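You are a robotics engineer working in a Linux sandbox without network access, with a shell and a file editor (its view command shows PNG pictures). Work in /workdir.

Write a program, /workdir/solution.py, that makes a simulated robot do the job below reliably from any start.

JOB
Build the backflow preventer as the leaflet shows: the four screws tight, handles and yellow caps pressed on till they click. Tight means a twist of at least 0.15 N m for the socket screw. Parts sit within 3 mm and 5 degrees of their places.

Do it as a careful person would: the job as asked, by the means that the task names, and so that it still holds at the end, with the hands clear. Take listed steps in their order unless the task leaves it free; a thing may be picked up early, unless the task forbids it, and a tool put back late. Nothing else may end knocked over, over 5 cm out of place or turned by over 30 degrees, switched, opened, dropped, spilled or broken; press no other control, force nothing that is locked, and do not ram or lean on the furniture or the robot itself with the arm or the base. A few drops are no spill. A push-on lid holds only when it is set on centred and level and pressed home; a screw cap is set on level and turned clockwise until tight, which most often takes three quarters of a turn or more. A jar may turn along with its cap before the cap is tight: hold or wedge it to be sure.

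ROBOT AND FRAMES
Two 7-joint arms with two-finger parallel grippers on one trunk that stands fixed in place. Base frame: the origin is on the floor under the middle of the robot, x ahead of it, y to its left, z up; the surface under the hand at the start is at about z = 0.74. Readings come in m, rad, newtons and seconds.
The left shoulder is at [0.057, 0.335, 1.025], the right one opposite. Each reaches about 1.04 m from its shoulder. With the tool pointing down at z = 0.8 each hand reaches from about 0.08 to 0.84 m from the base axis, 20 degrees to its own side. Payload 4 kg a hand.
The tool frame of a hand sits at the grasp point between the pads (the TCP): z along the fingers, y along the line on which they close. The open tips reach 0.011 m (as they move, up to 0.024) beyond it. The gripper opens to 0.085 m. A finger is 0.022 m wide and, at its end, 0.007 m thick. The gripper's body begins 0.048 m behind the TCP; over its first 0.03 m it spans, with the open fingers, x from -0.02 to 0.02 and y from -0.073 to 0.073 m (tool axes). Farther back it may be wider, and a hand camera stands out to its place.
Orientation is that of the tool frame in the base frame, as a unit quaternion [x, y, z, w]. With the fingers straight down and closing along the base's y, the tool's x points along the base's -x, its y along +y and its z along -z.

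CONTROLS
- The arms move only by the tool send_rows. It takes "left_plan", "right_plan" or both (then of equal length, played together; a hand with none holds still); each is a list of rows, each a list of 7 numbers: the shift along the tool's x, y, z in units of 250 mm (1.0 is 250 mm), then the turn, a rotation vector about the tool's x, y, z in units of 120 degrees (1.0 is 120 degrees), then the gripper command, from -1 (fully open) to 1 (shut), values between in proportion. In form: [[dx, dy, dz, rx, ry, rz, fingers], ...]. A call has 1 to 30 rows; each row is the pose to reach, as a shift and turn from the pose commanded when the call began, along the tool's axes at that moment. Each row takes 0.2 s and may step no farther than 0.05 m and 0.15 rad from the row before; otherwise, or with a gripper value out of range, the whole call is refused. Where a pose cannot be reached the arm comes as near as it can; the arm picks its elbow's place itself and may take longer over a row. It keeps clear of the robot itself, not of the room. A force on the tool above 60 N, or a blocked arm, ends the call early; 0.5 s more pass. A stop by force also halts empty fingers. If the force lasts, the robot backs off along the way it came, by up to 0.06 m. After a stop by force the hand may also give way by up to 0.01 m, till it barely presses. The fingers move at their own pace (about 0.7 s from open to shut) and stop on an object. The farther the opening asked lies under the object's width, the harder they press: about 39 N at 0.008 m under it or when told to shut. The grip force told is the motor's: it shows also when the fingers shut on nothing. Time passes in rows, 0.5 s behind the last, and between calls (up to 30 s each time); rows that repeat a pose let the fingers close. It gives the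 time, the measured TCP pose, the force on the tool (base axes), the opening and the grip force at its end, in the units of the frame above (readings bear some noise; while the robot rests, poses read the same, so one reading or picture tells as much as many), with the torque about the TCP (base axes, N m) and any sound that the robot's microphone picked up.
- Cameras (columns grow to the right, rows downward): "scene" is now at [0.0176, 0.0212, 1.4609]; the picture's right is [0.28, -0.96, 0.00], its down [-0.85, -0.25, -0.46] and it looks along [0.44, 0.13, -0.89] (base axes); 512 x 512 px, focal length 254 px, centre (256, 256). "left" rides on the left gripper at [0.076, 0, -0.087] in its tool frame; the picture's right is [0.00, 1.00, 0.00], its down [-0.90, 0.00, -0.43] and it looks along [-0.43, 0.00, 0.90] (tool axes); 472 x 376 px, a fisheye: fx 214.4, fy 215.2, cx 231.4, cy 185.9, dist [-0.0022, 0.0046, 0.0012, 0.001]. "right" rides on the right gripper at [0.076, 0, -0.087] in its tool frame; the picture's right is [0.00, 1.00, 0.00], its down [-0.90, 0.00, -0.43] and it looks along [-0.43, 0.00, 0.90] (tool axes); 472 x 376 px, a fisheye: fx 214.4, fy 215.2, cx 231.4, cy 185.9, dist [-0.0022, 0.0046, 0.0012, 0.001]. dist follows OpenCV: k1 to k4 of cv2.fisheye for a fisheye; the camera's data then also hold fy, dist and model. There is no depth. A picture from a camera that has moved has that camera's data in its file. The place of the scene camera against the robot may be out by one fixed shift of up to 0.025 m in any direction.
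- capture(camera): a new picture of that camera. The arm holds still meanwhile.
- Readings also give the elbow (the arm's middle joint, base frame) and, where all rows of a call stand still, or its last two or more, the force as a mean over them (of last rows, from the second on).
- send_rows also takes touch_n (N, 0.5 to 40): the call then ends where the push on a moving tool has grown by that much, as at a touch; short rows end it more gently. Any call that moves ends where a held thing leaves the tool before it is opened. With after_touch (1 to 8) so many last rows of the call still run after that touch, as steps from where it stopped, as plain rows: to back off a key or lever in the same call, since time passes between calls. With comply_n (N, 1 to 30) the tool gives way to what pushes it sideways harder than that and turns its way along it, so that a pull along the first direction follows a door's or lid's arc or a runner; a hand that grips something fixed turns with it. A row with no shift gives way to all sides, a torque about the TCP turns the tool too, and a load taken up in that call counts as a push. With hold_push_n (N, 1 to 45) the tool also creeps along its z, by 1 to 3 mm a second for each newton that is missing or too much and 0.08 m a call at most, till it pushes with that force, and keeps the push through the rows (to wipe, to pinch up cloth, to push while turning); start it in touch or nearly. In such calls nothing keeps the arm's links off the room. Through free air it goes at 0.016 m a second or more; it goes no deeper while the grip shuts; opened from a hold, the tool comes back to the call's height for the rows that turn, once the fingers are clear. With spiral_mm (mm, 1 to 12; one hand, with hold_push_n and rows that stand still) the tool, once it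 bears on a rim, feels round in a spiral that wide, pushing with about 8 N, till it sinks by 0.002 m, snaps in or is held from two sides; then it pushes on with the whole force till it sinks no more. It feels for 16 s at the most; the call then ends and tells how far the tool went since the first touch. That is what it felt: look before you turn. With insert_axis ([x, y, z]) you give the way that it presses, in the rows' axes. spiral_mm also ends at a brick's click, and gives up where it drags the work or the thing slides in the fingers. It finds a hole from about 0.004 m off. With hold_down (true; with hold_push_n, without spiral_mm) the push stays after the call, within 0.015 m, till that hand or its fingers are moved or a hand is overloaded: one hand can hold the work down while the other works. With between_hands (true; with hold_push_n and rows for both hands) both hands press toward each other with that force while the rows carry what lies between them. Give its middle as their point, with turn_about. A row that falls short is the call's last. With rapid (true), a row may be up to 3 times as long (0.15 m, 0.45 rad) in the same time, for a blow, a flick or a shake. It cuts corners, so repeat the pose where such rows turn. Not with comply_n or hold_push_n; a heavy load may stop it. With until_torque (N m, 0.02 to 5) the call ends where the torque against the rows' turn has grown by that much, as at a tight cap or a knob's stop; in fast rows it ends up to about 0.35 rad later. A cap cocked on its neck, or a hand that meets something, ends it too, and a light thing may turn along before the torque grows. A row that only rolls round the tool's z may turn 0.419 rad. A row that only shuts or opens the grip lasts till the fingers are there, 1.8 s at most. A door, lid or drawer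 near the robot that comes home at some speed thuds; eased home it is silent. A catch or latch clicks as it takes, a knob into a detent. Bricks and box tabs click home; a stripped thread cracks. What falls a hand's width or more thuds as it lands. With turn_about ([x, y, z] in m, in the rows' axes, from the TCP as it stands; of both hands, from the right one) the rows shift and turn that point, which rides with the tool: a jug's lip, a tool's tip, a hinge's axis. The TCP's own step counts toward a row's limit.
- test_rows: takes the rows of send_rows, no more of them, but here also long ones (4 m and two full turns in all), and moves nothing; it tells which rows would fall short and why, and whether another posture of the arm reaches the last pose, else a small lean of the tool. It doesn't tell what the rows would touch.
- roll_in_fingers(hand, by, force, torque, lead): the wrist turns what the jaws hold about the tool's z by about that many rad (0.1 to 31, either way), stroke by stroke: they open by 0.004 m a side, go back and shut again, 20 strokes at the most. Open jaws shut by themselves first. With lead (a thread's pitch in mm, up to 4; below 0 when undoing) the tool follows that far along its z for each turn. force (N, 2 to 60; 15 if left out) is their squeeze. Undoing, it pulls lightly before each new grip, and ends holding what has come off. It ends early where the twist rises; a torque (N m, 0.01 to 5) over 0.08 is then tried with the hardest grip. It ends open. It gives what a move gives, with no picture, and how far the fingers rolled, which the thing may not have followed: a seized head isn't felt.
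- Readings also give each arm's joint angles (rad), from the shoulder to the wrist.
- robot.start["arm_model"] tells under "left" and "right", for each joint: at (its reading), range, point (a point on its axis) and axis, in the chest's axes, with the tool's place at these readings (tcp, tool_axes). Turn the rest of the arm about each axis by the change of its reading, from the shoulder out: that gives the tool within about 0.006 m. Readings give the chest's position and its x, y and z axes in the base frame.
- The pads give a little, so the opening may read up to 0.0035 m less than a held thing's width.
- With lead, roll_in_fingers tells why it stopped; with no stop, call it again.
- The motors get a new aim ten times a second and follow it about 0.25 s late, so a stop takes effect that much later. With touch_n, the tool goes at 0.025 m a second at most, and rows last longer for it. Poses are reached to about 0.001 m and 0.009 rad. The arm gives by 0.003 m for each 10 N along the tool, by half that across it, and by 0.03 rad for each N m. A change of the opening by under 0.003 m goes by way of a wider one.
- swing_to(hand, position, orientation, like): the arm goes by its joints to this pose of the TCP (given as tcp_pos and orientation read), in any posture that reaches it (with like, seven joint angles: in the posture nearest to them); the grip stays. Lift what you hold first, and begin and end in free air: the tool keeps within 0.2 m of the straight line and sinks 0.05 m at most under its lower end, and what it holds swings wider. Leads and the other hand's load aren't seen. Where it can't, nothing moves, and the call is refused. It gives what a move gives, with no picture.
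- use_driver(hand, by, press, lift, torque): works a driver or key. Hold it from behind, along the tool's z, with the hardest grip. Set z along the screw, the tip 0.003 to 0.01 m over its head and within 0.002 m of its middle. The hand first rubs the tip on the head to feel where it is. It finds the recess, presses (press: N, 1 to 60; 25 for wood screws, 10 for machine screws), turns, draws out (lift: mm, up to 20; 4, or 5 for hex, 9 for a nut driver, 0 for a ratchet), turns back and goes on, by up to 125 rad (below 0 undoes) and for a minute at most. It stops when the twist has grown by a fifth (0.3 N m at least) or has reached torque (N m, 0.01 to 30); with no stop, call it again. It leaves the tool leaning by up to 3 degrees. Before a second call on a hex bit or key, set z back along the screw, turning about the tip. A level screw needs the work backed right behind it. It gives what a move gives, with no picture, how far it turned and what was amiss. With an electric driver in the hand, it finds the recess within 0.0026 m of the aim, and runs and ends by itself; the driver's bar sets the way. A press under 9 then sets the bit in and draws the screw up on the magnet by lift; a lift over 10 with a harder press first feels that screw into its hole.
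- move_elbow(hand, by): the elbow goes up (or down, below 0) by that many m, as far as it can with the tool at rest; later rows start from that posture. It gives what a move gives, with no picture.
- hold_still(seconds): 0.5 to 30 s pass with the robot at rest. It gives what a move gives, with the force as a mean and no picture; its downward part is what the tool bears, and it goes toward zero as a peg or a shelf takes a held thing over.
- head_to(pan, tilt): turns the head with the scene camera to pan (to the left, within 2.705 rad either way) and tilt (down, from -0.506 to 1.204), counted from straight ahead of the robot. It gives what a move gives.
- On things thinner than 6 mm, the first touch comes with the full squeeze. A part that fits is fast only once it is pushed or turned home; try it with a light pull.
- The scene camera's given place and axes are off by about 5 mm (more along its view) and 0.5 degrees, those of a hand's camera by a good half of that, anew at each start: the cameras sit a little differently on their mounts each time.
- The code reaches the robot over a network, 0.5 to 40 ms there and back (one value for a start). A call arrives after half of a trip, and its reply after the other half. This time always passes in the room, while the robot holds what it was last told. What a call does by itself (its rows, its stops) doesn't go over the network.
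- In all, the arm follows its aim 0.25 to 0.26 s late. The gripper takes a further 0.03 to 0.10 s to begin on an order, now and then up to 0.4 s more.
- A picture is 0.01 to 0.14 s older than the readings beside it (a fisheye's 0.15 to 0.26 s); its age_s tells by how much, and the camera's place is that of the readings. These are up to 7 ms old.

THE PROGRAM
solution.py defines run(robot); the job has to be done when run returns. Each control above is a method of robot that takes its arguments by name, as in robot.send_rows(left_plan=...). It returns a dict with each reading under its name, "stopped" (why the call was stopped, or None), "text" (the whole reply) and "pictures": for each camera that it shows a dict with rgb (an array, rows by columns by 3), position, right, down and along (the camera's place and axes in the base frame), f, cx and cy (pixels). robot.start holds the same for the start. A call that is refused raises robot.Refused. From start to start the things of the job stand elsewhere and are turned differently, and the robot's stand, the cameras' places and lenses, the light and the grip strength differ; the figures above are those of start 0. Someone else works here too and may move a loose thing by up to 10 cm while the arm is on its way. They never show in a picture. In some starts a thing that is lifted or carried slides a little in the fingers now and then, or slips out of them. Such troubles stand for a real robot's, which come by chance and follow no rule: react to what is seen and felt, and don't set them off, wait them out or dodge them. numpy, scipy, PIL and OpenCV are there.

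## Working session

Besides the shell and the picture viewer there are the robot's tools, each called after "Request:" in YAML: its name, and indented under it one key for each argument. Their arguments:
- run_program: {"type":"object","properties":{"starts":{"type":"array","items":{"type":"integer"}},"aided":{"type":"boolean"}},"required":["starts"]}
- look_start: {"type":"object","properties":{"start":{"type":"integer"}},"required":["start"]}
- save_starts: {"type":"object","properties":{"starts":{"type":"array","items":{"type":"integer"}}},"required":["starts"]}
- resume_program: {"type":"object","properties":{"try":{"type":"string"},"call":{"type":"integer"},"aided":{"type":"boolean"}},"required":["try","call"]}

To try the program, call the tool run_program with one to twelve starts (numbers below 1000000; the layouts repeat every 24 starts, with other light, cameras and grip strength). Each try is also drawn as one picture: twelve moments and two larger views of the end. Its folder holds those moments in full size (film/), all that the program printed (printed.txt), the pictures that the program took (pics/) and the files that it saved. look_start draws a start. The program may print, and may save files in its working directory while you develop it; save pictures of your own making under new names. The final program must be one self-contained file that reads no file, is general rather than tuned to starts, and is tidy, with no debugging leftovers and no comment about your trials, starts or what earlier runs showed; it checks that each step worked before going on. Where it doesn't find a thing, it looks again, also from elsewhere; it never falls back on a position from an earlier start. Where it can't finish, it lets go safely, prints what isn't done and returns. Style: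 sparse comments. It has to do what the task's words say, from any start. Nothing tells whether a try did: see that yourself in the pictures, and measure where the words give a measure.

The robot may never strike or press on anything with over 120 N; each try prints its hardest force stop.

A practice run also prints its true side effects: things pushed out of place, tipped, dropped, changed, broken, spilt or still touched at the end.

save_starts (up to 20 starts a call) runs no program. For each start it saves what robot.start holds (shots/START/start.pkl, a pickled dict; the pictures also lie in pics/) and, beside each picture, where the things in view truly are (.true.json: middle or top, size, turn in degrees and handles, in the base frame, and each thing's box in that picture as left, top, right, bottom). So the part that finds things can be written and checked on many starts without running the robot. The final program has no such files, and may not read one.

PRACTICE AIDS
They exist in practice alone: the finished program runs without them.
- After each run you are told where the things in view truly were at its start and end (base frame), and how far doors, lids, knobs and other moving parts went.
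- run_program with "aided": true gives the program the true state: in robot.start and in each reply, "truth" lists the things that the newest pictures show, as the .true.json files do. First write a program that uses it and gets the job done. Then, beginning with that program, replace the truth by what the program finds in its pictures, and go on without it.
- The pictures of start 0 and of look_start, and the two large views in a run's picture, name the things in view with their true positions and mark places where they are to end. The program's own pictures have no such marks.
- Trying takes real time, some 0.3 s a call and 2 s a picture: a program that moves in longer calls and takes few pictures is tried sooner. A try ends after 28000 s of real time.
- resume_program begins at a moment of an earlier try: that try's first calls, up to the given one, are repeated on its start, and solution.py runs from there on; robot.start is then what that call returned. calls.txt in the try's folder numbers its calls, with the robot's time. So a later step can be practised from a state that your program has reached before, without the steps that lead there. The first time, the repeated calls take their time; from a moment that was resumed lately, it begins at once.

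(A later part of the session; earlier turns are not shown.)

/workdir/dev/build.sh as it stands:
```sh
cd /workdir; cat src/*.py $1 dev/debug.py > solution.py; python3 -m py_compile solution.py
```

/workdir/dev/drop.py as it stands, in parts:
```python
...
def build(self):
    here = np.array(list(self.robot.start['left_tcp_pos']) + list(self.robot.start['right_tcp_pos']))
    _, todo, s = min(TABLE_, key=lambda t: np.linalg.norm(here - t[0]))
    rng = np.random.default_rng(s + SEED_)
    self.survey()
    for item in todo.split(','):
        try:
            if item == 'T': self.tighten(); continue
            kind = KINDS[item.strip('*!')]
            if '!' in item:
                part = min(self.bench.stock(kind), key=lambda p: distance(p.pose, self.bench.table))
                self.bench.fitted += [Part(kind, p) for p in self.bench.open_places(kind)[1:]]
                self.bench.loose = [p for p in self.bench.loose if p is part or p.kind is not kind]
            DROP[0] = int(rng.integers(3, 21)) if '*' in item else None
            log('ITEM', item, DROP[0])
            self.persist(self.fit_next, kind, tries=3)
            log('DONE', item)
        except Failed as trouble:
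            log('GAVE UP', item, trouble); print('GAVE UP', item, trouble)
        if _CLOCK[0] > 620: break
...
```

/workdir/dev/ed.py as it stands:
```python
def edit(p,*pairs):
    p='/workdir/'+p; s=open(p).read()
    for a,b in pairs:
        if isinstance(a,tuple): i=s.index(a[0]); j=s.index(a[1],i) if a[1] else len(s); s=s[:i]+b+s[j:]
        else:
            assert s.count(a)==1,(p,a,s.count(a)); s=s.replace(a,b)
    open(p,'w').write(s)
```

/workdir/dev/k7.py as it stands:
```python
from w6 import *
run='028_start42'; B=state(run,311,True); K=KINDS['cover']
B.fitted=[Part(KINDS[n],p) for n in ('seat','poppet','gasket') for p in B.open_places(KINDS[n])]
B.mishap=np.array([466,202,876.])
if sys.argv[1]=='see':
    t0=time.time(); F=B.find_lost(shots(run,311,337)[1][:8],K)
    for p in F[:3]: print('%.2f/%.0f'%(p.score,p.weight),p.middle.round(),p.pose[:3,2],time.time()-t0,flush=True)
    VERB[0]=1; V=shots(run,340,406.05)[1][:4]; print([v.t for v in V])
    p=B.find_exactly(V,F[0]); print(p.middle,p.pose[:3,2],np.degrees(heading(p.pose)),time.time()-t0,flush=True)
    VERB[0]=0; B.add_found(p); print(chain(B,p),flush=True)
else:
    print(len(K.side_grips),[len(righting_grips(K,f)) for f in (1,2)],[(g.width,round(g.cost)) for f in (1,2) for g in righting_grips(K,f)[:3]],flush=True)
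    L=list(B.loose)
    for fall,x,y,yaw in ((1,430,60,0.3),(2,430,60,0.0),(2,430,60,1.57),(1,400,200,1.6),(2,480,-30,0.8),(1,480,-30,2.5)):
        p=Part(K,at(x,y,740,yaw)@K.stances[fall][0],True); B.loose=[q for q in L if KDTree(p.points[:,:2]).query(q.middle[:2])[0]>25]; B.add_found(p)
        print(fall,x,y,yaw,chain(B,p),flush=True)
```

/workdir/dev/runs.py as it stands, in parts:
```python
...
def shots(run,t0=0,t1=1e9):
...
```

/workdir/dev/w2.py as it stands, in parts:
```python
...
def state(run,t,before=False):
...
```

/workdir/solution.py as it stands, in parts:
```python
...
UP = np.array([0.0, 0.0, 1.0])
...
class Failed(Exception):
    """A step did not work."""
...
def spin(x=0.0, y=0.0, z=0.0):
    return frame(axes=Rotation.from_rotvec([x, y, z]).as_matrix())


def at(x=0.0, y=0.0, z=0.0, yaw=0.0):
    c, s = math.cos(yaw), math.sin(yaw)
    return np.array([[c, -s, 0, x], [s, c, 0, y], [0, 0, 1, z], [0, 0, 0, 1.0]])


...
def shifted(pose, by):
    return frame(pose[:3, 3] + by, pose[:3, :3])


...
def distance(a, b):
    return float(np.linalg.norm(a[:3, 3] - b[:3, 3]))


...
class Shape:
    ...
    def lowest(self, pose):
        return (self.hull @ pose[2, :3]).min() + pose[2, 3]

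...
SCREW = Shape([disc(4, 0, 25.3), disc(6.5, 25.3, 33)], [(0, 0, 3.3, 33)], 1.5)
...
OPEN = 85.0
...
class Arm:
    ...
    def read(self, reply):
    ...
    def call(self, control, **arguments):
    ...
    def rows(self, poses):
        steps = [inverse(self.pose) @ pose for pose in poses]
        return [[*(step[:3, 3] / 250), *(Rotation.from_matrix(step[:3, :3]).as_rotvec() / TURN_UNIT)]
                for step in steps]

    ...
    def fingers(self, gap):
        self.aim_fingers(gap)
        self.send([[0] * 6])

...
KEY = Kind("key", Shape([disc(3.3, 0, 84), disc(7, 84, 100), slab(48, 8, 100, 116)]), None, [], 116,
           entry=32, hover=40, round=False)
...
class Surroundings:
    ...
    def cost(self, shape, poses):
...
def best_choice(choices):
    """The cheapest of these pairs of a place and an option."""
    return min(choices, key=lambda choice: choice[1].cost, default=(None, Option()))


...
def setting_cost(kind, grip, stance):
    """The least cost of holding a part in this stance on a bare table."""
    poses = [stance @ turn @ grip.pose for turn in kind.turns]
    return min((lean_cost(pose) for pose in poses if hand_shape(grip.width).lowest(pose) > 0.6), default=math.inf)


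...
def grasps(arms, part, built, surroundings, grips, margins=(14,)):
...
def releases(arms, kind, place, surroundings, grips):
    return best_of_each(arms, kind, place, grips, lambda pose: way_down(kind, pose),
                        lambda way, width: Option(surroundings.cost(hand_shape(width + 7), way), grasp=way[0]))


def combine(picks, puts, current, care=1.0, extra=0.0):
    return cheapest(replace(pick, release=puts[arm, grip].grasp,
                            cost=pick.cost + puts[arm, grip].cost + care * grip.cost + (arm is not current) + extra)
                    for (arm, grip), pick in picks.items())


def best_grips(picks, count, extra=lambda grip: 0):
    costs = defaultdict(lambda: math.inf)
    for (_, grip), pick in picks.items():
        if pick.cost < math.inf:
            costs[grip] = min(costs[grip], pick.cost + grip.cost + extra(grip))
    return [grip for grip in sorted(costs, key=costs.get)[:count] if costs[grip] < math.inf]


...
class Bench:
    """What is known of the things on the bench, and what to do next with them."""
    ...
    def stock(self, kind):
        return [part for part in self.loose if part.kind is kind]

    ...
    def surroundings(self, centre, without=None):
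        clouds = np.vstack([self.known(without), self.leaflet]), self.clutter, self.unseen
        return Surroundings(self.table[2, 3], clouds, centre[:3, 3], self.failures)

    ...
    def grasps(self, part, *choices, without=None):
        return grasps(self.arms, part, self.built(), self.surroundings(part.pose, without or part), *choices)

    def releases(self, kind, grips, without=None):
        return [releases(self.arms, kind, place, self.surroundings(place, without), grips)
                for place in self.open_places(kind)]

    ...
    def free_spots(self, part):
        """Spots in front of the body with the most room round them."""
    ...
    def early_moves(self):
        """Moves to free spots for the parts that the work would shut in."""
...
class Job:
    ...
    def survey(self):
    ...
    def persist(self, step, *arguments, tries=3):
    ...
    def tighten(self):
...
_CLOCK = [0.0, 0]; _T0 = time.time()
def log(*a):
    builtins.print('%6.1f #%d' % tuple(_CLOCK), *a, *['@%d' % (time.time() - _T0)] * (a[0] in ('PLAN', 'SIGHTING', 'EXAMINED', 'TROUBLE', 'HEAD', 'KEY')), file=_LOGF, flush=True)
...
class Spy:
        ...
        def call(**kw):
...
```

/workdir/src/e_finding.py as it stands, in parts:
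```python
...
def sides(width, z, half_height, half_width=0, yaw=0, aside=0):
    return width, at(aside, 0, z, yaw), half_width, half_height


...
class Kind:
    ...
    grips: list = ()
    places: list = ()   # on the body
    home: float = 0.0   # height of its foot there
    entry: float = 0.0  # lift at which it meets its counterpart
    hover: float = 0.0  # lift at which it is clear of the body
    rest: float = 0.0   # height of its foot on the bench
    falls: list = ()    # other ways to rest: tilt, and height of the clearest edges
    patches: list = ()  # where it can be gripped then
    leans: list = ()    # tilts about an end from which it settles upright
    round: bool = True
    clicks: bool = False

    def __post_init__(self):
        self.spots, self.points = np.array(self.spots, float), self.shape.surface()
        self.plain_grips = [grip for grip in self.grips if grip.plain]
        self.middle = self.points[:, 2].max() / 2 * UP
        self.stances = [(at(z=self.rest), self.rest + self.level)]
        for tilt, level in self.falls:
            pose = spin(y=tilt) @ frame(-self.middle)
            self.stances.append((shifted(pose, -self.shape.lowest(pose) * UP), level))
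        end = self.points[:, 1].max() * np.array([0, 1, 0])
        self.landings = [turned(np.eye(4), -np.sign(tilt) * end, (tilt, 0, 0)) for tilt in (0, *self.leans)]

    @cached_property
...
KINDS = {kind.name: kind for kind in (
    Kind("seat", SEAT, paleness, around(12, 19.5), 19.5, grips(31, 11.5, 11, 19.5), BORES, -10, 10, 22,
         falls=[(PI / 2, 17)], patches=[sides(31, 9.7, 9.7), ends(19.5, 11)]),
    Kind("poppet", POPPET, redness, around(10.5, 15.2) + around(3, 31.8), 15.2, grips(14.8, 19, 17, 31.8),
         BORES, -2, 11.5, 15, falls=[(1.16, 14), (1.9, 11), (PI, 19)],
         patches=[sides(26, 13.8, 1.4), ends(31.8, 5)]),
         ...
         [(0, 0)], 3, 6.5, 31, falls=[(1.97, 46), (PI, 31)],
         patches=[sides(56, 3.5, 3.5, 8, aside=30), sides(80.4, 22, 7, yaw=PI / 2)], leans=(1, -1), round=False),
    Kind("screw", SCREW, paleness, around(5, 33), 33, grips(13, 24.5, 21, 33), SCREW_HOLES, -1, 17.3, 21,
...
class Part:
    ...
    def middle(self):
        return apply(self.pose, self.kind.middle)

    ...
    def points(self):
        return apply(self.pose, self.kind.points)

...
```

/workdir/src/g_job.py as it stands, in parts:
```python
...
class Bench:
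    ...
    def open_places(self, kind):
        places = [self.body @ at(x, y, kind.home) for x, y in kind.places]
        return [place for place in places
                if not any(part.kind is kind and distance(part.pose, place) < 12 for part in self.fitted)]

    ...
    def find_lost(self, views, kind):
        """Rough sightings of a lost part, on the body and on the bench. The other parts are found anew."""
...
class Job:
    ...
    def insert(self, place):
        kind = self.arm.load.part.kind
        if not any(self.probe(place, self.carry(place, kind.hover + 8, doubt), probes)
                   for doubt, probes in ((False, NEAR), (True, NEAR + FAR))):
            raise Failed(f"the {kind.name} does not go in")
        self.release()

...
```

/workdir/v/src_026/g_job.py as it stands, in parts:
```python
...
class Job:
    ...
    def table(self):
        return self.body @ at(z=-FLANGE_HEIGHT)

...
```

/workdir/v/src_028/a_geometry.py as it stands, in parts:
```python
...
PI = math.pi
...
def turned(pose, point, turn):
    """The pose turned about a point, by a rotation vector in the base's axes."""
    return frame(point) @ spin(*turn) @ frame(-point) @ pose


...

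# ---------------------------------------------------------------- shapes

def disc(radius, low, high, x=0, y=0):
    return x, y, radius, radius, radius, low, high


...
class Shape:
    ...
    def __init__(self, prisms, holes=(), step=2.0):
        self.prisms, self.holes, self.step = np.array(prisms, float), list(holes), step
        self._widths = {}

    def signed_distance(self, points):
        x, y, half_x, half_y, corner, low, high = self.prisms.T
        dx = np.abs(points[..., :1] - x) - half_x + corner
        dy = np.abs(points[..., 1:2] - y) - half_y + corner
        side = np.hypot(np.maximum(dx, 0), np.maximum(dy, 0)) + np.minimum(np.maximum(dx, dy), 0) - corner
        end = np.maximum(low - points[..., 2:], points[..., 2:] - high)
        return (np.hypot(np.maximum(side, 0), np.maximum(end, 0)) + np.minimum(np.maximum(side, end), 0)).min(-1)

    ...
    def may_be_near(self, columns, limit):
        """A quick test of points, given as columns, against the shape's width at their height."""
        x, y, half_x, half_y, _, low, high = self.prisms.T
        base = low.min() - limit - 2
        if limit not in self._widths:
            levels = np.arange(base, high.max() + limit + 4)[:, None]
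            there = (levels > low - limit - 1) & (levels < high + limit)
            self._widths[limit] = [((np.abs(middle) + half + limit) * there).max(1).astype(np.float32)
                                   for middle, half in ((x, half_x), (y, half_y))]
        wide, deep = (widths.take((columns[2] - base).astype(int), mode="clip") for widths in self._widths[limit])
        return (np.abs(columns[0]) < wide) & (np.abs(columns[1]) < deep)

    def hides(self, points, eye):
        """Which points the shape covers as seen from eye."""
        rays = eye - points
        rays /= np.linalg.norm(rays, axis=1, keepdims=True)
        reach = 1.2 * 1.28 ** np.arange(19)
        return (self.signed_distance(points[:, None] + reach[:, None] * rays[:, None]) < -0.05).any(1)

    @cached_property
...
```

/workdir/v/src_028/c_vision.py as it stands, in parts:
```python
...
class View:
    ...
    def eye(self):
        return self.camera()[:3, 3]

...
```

```bash
cd /workdir && cat o1.txt; ps aux | grep k7 | head -3; cat > /tmp/e4.py <<'EOF'
import sys; sys.path.insert(0,'dev')
from ed import edit
edit('src/e_finding.py',
 ('''    leans: list = ()    # tilts about an end from which it settles upright
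''','''    leans: list = ()    # poses on an edge from which it settles upright
'''),
 ('''        end = self.points[:, 1].max() * np.array([0, 1, 0])
        self.landings = [turned(np.eye(4), -np.sign(tilt) * end, (tilt, 0, 0)) for tilt in (0, *self.leans)]
''','''        self.landings = [np.eye(4), *self.leans]
'''),
 ('''sides(80.4, 22, 7, yaw=PI / 2)], leans=(1, -1), round=False),''','''sides(80.4, 22, 7, yaw=PI / 2)], round=False,
         leans=[turned(np.eye(4), side * np.array(edge), side * np.array(turn)) for side in (-1, 1)
                for edge, turn in (((0, 69, 0), (-1, 0, 0)), ((28, 0, 0), (0, 0.7, 0)))]),'''))
EOF
python3 /tmp/e4.py && bash dev/build.sh && timeout 500 python3 dev/k7.py plan; cat o1.txt
```

```text
agent    10175  0.0  0.0   7696  3232 ?        S    04:22   0:00 timeout 560 python3 dev/k7.py see
agent    10236  0.0  0.0   4320  2656 ?        S    04:24   0:00 grep k7
944 [12, 12] [(80.4, 6), (80.4, 6), (80.4, 6), (56, 7), (56, 7), (56, 7)]
1 430 60 0.3 lean 17 r w80 12>-61 (1s)
2 430 60 0.0 lean 21 l w56 56>-66 (4s)
2 430 60 1.57 lean 20 r w56 56>-66 (3s)
1 400 200 1.6 lean 13 l w80 45>-27 (1s)
2 480 -30 0.8 lean 20 r w56 56>-66 (5s)
1 480 -30 2.5 lean 12 r w80 45>-27 (2s)
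```

```bash
cd /workdir && sleep 100; cat o1.txt
```

```text
0.55/457 [357. 199. 756.] [ 0.  0. -1.] 270.80928230285645
[377.4, 387.1, 396.6]
   sightings 
      flat 0.48/566 [356.7 199.7 755.5] -1.00 
      prop 0.44/555 [357.7 199.3 756.8] -1.00 
      flat 0.19/497 [353.1 232.5 755.5] -1.00 
      flat 0.18/538 [354.9 215.5 755.5] -1.00 
      prop 0.16/492 [353.9 231.8 756.4] -1.00
[356.69 199.72 755.5 ] [ 0.  0. -1.] 6.218624618470438 356.6331868171692
lean 41 l w56 56>-66 (17s)
```

```bash
cd /workdir && cat > dev/k10.py <<'EOF'
from w6 import *
import cProfile,pstats
run='028_start42'; B=state(run,311,True); K=KINDS['cover']
B.fitted=[Part(KINDS[n],p) for n in ('seat','poppet','gasket') for p in B.open_places(KINDS[n])]
B.mishap=np.array([466,202,876.]); V=shots(run,311,337)[1][:8]
cProfile.run('F=B.find_lost(V,K)','/tmp/prof')
for p in F[:3]: print('%.2f/%.0f'%(p.score,p.weight),p.middle.round(),p.pose[:3,2])
pstats.Stats('/tmp/prof').sort_stats('cumtime').print_stats(26)
EOF
export OMP_NUM_THREADS=1 OPENBLAS_NUM_THREADS=1; timeout 570 python3 dev/k10.py | cut -c1-150 | grep -v '^$'
```

```text
0.55/457 [357. 199. 756.] [ 0.  0. -1.]
Tue Dec 22 04:34:49 2026    /tmp/prof
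         7178752 function calls (7170727 primitive calls) in 308.833 seconds
   Ordered by: cumulative time
   List reduced from 408 to 26 due to restriction <26>
   ncalls  tottime  percall  cumtime  percall filename:lineno(function)
        1    0.000    0.000  308.834  308.834 {built-in method builtins.exec}
        1    0.000    0.000  308.834  308.834 <string>:1(<module>)
        1    0.003    0.003  308.834  308.834 /workdir/src/g_job.py:83(find_lost)
        2    0.020    0.010  286.712  143.356 /workdir/src/e_finding.py:457(find_lying)
     3688    3.018    0.001  226.031    0.061 /workdir/src/c_vision.py:78(outline)
    72844   19.047    0.000  210.606    0.003 /workdir/src/a_geometry.py:147(hides)
       12    0.008    0.001  193.298   16.108 /workdir/src/e_finding.py:462(best)
    77825  166.165    0.002  189.099    0.002 /workdir/src/a_geometry.py:122(signed_distance)
      402    0.120    0.000  146.563    0.365 /workdir/src/e_finding.py:310(likeness)
      210    0.007    0.000  129.879    0.618 {built-in method builtins.sorted}
      164    0.002    0.000  129.381    0.789 /workdir/src/e_finding.py:465(<lambda>)
       52    0.003    0.000   62.096    1.194 /workdir/src/e_finding.py:351(refine)
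      128    1.764    0.014   59.716    0.467 /workdir/src/e_finding.py:337(snapped)
      186    0.007    0.000   58.057    0.312 /workdir/src/e_finding.py:459(old)
       52    0.031    0.001   51.129    0.983 /workdir/src/c_vision.py:145(fit)
     3704    1.728    0.000   50.506    0.014 /workdir/src/a_geometry.py:167(outline)
       16    0.223    0.014   44.850    2.803 /workdir/src/e_finding.py:383(propose)
   308577   30.122    0.000   30.122    0.000 {method 'reduce' of 'numpy.ufunc' objects}
     3735   28.103    0.008   28.103    0.008 {filter2D}
    78544    0.509    0.000   22.942    0.000 {method 'min' of 'numpy.ndarray' objects}
     2043    0.341    0.000   21.532    0.011 {built-in method builtins.sum}
        1    0.000    0.000   21.188   21.188 /workdir/src/g_job.py:44(take_stock)
        1    0.004    0.004   20.807   20.807 /workdir/src/e_finding.py:415(find_standing)
     1245    0.059    0.000   20.486    0.016 /workdir/src/c_vision.py:138(edge_match)
     3735    0.075    0.000   19.941    0.005 /workdir/src/c_vision.py:141(<genexpr>)
```

```bash
cd /workdir && cat > /tmp/e5.py <<'EOF'
import sys; sys.path.insert(0,'dev')
from ed import edit
edit('src/a_geometry.py',
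 ('''        self._widths = {}
''','''        x, y, half_x, half_y, _, low, high = self.prisms.T
        self.box = np.min([x - half_x, y - half_y, low], 1), np.max([x + half_x, y + half_y, high], 1)
        self._widths = {}
'''),
 ('''        rays = eye - points
        rays /= np.linalg.norm(rays, axis=1, keepdims=True)
        reach = 1.2 * 1.28 ** np.arange(19)
        return (self.signed_distance(points[:, None] + reach[:, None] * rays[:, None]) < -0.05).any(1)
''','''        rays = eye - points + 1e-9
        rays /= np.linalg.norm(rays, axis=1, keepdims=True)
        ends = [(corner - points) / rays for corner in self.box]
        near, far = np.minimum(*ends).max(1, keepdims=True), np.maximum(*ends).min(1, keepdims=True)
        ray, step = np.nonzero((near < RAY_STEPS) & (RAY_STEPS < far))
        covered = np.zeros(len(points), bool)
        if len(ray):
            covered[ray[self.signed_distance(points[ray] + RAY_STEPS[step, None] * rays[ray]) < -0.05]] = True
        return covered
'''),
 ('''def disc(radius, low''','''RAY_STEPS = 1.2 * 1.28 ** np.arange(19)


def disc(radius, low'''),
 ('''# ---------------------------------------------------------------- shapes

RAY''','''# ---------------------------------------------------------------- shapes

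RAY'''))
EOF
python3 /tmp/e5.py; bash dev/build.sh; export OMP_NUM_THREADS=1 OPENBLAS_NUM_THREADS=1; timeout 570 python3 dev/k10.py | cut -c1-150 | grep -v '^$' | head -22
```

```text
0.55/457 [357. 199. 756.] [ 0.  0. -1.]
Tue Dec 22 04:39:23 2026    /tmp/prof
         7651424 function calls (7643399 primitive calls) in 140.318 seconds
   Ordered by: cumulative time
   List reduced from 408 to 26 due to restriction <26>
   ncalls  tottime  percall  cumtime  percall filename:lineno(function)
        1    0.000    0.000  140.319  140.319 {built-in method builtins.exec}
        1    0.000    0.000  140.319  140.319 <string>:1(<module>)
        1    0.004    0.004  140.319  140.319 /workdir/src/g_job.py:83(find_lost)
        2    0.022    0.011  121.474   60.737 /workdir/src/e_finding.py:457(find_lying)
       12    0.008    0.001   57.896    4.825 /workdir/src/e_finding.py:462(best)
     3688    2.075    0.001   52.157    0.014 /workdir/src/c_vision.py:78(outline)
       16    0.239    0.015   51.657    3.229 /workdir/src/e_finding.py:383(propose)
    72844    9.183    0.000   37.994    0.001 /workdir/src/a_geometry.py:152(hides)
      402    0.111    0.000   37.511    0.093 /workdir/src/e_finding.py:310(likeness)
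      210    0.005    0.000   33.427    0.159 {built-in method builtins.sorted}
     3735   33.034    0.009   33.034    0.009 {filter2D}
      164    0.002    0.000   32.931    0.201 /workdir/src/e_finding.py:465(<lambda>)
     3704    1.796    0.000   29.360    0.008 /workdir/src/a_geometry.py:177(outline)
       52    0.003    0.000   27.595    0.531 /workdir/src/e_finding.py:351(refine)
     2043    0.341    0.000   25.149    0.012 {built-in method builtins.sum}
       52    0.031    0.001   24.032    0.462 /workdir/src/c_vision.py:145(fit)
```

```bash
cd /workdir && ls shots | tr '\n' ' '; for r in runs/027_start* runs/028_start*; do echo -n "$(basename $r): $(grep -o 'grip [1-9][0-9]\.[0-9]' $r/log.txt | head -1)  "; done; echo; for s in 0 1 2 3 4 5 6 7 8 9 10 11; do echo $s $(grep -h 'ITEM\|GAVE\|DONE' runs/027_start$s/log.txt | sed -e 's/ *[0-9.]* #[0-9]* //' | tr '\n' ';' | cut -c1-250); done
```

```text
0 1 10 11 12 13 14 15 16 17 18 19 2 20 21 22 23 3 4 5 6 7 8 9 027_start0: grip 38.7  027_start1: grip 21.6  027_start10: grip 27.1  027_start11: grip 34.2  027_start2: grip 41.1  027_start3: grip 21.0  027_start4: grip 30.0  027_start5: grip 22.0  027_start6: grip 35.1  027_start7: grip 26.4  027_start8: grip 39.2  027_start9: grip 26.8  028_start36: grip 27.3  028_start37: grip 23.0  028_start38: grip 26.3  028_start39: grip 31.4  028_start40: grip 30.7  028_start41: grip 40.3  028_start42: grip 34.5  028_start43: grip 32.8  028_start44: grip 20.0  028_start45: grip 22.8  028_start46: grip 39.0  028_start47: grip 29.1  
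0 ITEM seat* 11;DONE seat*;ITEM poppet* 12;DONE poppet*;ITEM seat* 16;GAVE UP seat* no hand can take a seat to its place;
1 ITEM seat* 18;GAVE UP seat* no hand can take a seat to its place;ITEM poppet* 7;GAVE UP poppet* no hand can take a poppet to its place;ITEM seat* 4;GAVE UP seat* no hand can take a seat to its place;
2 ITEM cap! None;GAVE UP cap! no hand can take a cap to its place;ITEM handle* 17;GAVE UP handle* no hand can take a handle to its place;
3 ITEM seat None;DONE seat;ITEM poppet* 16;GAVE UP poppet* no hand can take a poppet to its place;ITEM seat* 19;DONE seat*;
4 ITEM cap* 15;DONE cap*;ITEM handle* 17;GAVE UP handle* something is in the hand's way;
5 ITEM handle* 11;DONE handle*;ITEM cap* 12;GAVE UP cap* no hand can take a cap to its place;ITEM cap* 12;GAVE UP cap* no hand can take a cap to its place;
6 ITEM gasket* 20;GAVE UP gasket* no hand can take a gasket to its place;ITEM cover* 14;DONE cover*;ITEM screw* 15;DONE screw*;
7 ITEM gasket None;DONE gasket;ITEM cover* 15;DONE cover*;ITEM screw* 8;GAVE UP screw* no hand can take a screw to its place;ITEM screw* 7;GAVE UP screw* no hand can take a screw to its place;
8 ITEM gasket* 10;GAVE UP gasket* a gasket could not be fitted;
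9 ITEM cap! None;GAVE UP cap! no hand can take a cap to its place;ITEM handle* 16;DONE handle*;
10 ITEM gasket None;DONE gasket;ITEM cover None;DONE cover;ITEM screw* 5;GAVE UP screw* no hand can take a screw to its place;ITEM screw* 5;GAVE UP screw* no hand can take a screw to its place;
11 ITEM gasket None;DONE gasket;ITEM cover None;DONE cover;ITEM screw* 14;GAVE UP screw* no hand can take a screw to its place;ITEM screw* 7;GAVE UP screw* no hand can take a screw to its place;
```

```bash
cd /workdir && cat > dev/mkdrop.py <<'EOF'
import pickle,sys,json
# usage: mkdrop.py '{start: "seat*,poppet*", ...}' seed cap   (* = drop once, ! = the cornered one, T = tighten, E = early moves, K = key with a slide, coverU / coverS = toppled first)
plan=eval(sys.argv[1]); table=[]
for s,todo in plan.items():
    st=pickle.load(open(f'/workdir/shots/{s}/start.pkl','rb')); table.append((list(st['left_tcp_pos'])+list(st['right_tcp_pos']),todo,s))
open('/workdir/dev/drop.py','w').write('''

TABLE_ = %r
SEED_ = %s
_send = Arm.send
DROP = [None]
def send(self, rows, **options):
    if self.load and DROP[0] is not None:
        if DROP[0] < len(rows) and not options:
            k, DROP[0], load, self.load = DROP[0], None, self.load, None
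            self.command, shut = float(max(1 - 2 * (load.width + 8) / OPEN, -1)), self.command
            plan = [[*map(float, row), shut if i < k else self.command] for i, row in enumerate(rows[:k + 3])]
            self.call(self.robot.send_rows, **{self.side + "_plan": plan})
            log('DROPPED', load.part.kind.name, (self.pose @ load.held)[:3, 3])
            self.fingers(load.width + 8)
            raise Failed('dropped')
        DROP[0] = max(DROP[0] - len(rows), 0)
    _send(self, rows, **options)
Arm.send = send
SLIDE_ = [np.eye(4)]
_key_hold, _take_key, _insert = Bench.key_hold, Job.take_key, Job.insert
def key_hold(self, key, screws):
    o = _key_hold(self, key, screws)
    return replace(o, grasp=o.grasp @ SLIDE_[0])
def take_key(self, screws):
    _take_key(self, screws); load = self.arm.load
    log('TRUE HELD', load.held[:3, 3], load.held[:3, 2], self.arm.gap); load.held = SLIDE_[0] @ load.held; log('BELIEF', load.held[:3, 3], load.held[:3, 2])
    SLIDE_[0] = np.eye(4)
def insert(self, place):
    load = self.arm.load
    if load.part.kind is KEY and len(SLIDE_) > 1:
        load.held = SLIDE_.pop() @ load.held; log('BELIEF', load.held[:3, 3], load.held[:3, 2])
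    _insert(self, place)
Bench.key_hold, Job.take_key, Job.insert = key_hold, take_key, insert
def topple(self, how):
    bench, kind = self.bench, KINDS['cover']; part = bench.stock(kind)[0]
    stances = [spin(x=s * 1.7) if how == 'U' else spin(y=s * 1.4) for s in (1, -1)]
    stances = [shifted(s, -kind.shape.lowest(s) * UP) for s in stances]
    picks = bench.grasps(part, kind.grips + kind.side_grips, (14, 7)); choices = []
    for stance in stances:
        good = best_grips(picks, 16, lambda g: setting_cost(kind, g, stance))
        for spot in bench.free_spots(part):
            around = bench.surroundings(spot, part)
            for k in range(6):
                place = spot @ at(yaw=k * PI / 6) @ stance
                choices.append((place, combine(picks, releases(self.arms, kind, place, around, good), None, extra=around.cost(kind.shape, [spot @ at(z=1, yaw=k * PI / 6)]))))
    place, option = best_choice(choices)
    if option.cost < math.inf: self.persist(self.advance, part, place, option, tries=1)
    else: log('NO TOPPLE')
def build(self):
    here = np.array(list(self.robot.start['left_tcp_pos']) + list(self.robot.start['right_tcp_pos']))
    _, todo, s = min(TABLE_, key=lambda t: np.linalg.norm(here - t[0]))
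    rng = np.random.default_rng(s + SEED_)
    self.survey()
    for item in todo.split(','):
        try:
            if item == 'T': self.tighten(); continue
            if item == 'E':
                for move in self.bench.early_moves():
                    with suppress(Failed):
                        self.persist(self.advance, *move, tries=1)
                continue
            if item[0] == 'K':
                log('ITEM', item)
                x, z, p = map(float, item[1:].split('/')); SLIDE_[:] = [at(x, 0, z) @ spin(y=p), at(-5, 0, 1) @ spin(y=-0.04)]
                screws = [p for p in self.bench.fitted if p.kind.shape is SCREW]
                for screw in screws: self.persist(self.run_down, screw)
                self.persist(self.tighten_with_key, screws, tries=2); log('DONE', item); continue
            kind = KINDS[item.strip('*!US')]
            if item[-1] in 'US': topple(self, item[-1])
            if '!' in item:
                part = min(self.bench.stock(kind), key=lambda p: distance(p.pose, self.bench.table))
                self.bench.fitted += [Part(kind, p) for p in self.bench.open_places(kind)[1:]]
                self.bench.loose = [p for p in self.bench.loose if p is part or p.kind is not kind]
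            DROP[0] = int(rng.integers(3, 21)) if '*' in item else None
            log('ITEM', item, DROP[0])
            self.persist(self.fit_next, kind, tries=3)
            log('DONE', item)
        except Failed as trouble:
            log('GAVE UP', item, trouble); print('GAVE UP', item, trouble)
        if _CLOCK[0] > %s: break
Job.build = build
'''%(table,sys.argv[2],sys.argv[3]))
EOF
python3 dev/mkdrop.py '{20:"E,handle,handle,cap,cap,cap,seat*,seat*", 1:"gasket,cover,screw,screw,K15/0/0.02,cap*,handle*", 5:"gasket,cover,screw,screw,K-4/2/-0.055,handle*,cap*", 3:"gasket,cover,screw,screw,K0/0/0,cap*,screw*", 7:"gasket,coverU,screw*,cap*,screw*", 4:"seat*,gasket,coverS,handle*,screw*", 2:"E,seat,seat,poppet*,cap*,handle*", 6:"gasket*,coverS,screw*,cap*", 8:"E,gasket*,cover*,cap*,screw*", 9:"E,seat*,seat,poppet*,handle*,poppet*", 10:"E,gasket,coverU,screw*,handle*", 11:"gasket,cover*,screw*,handle*,cap*"}' 100 850 && bash dev/build.sh dev/drop.py && python3 -c "import ast;ast.parse(open('solution.py').read())" && python3 dev/undef.py | grep UNDEF; cp -r src v/src_029
```

```text
UNDEF top 922 self
UNDEF top 922 points
UNDEF top 922 highest
```

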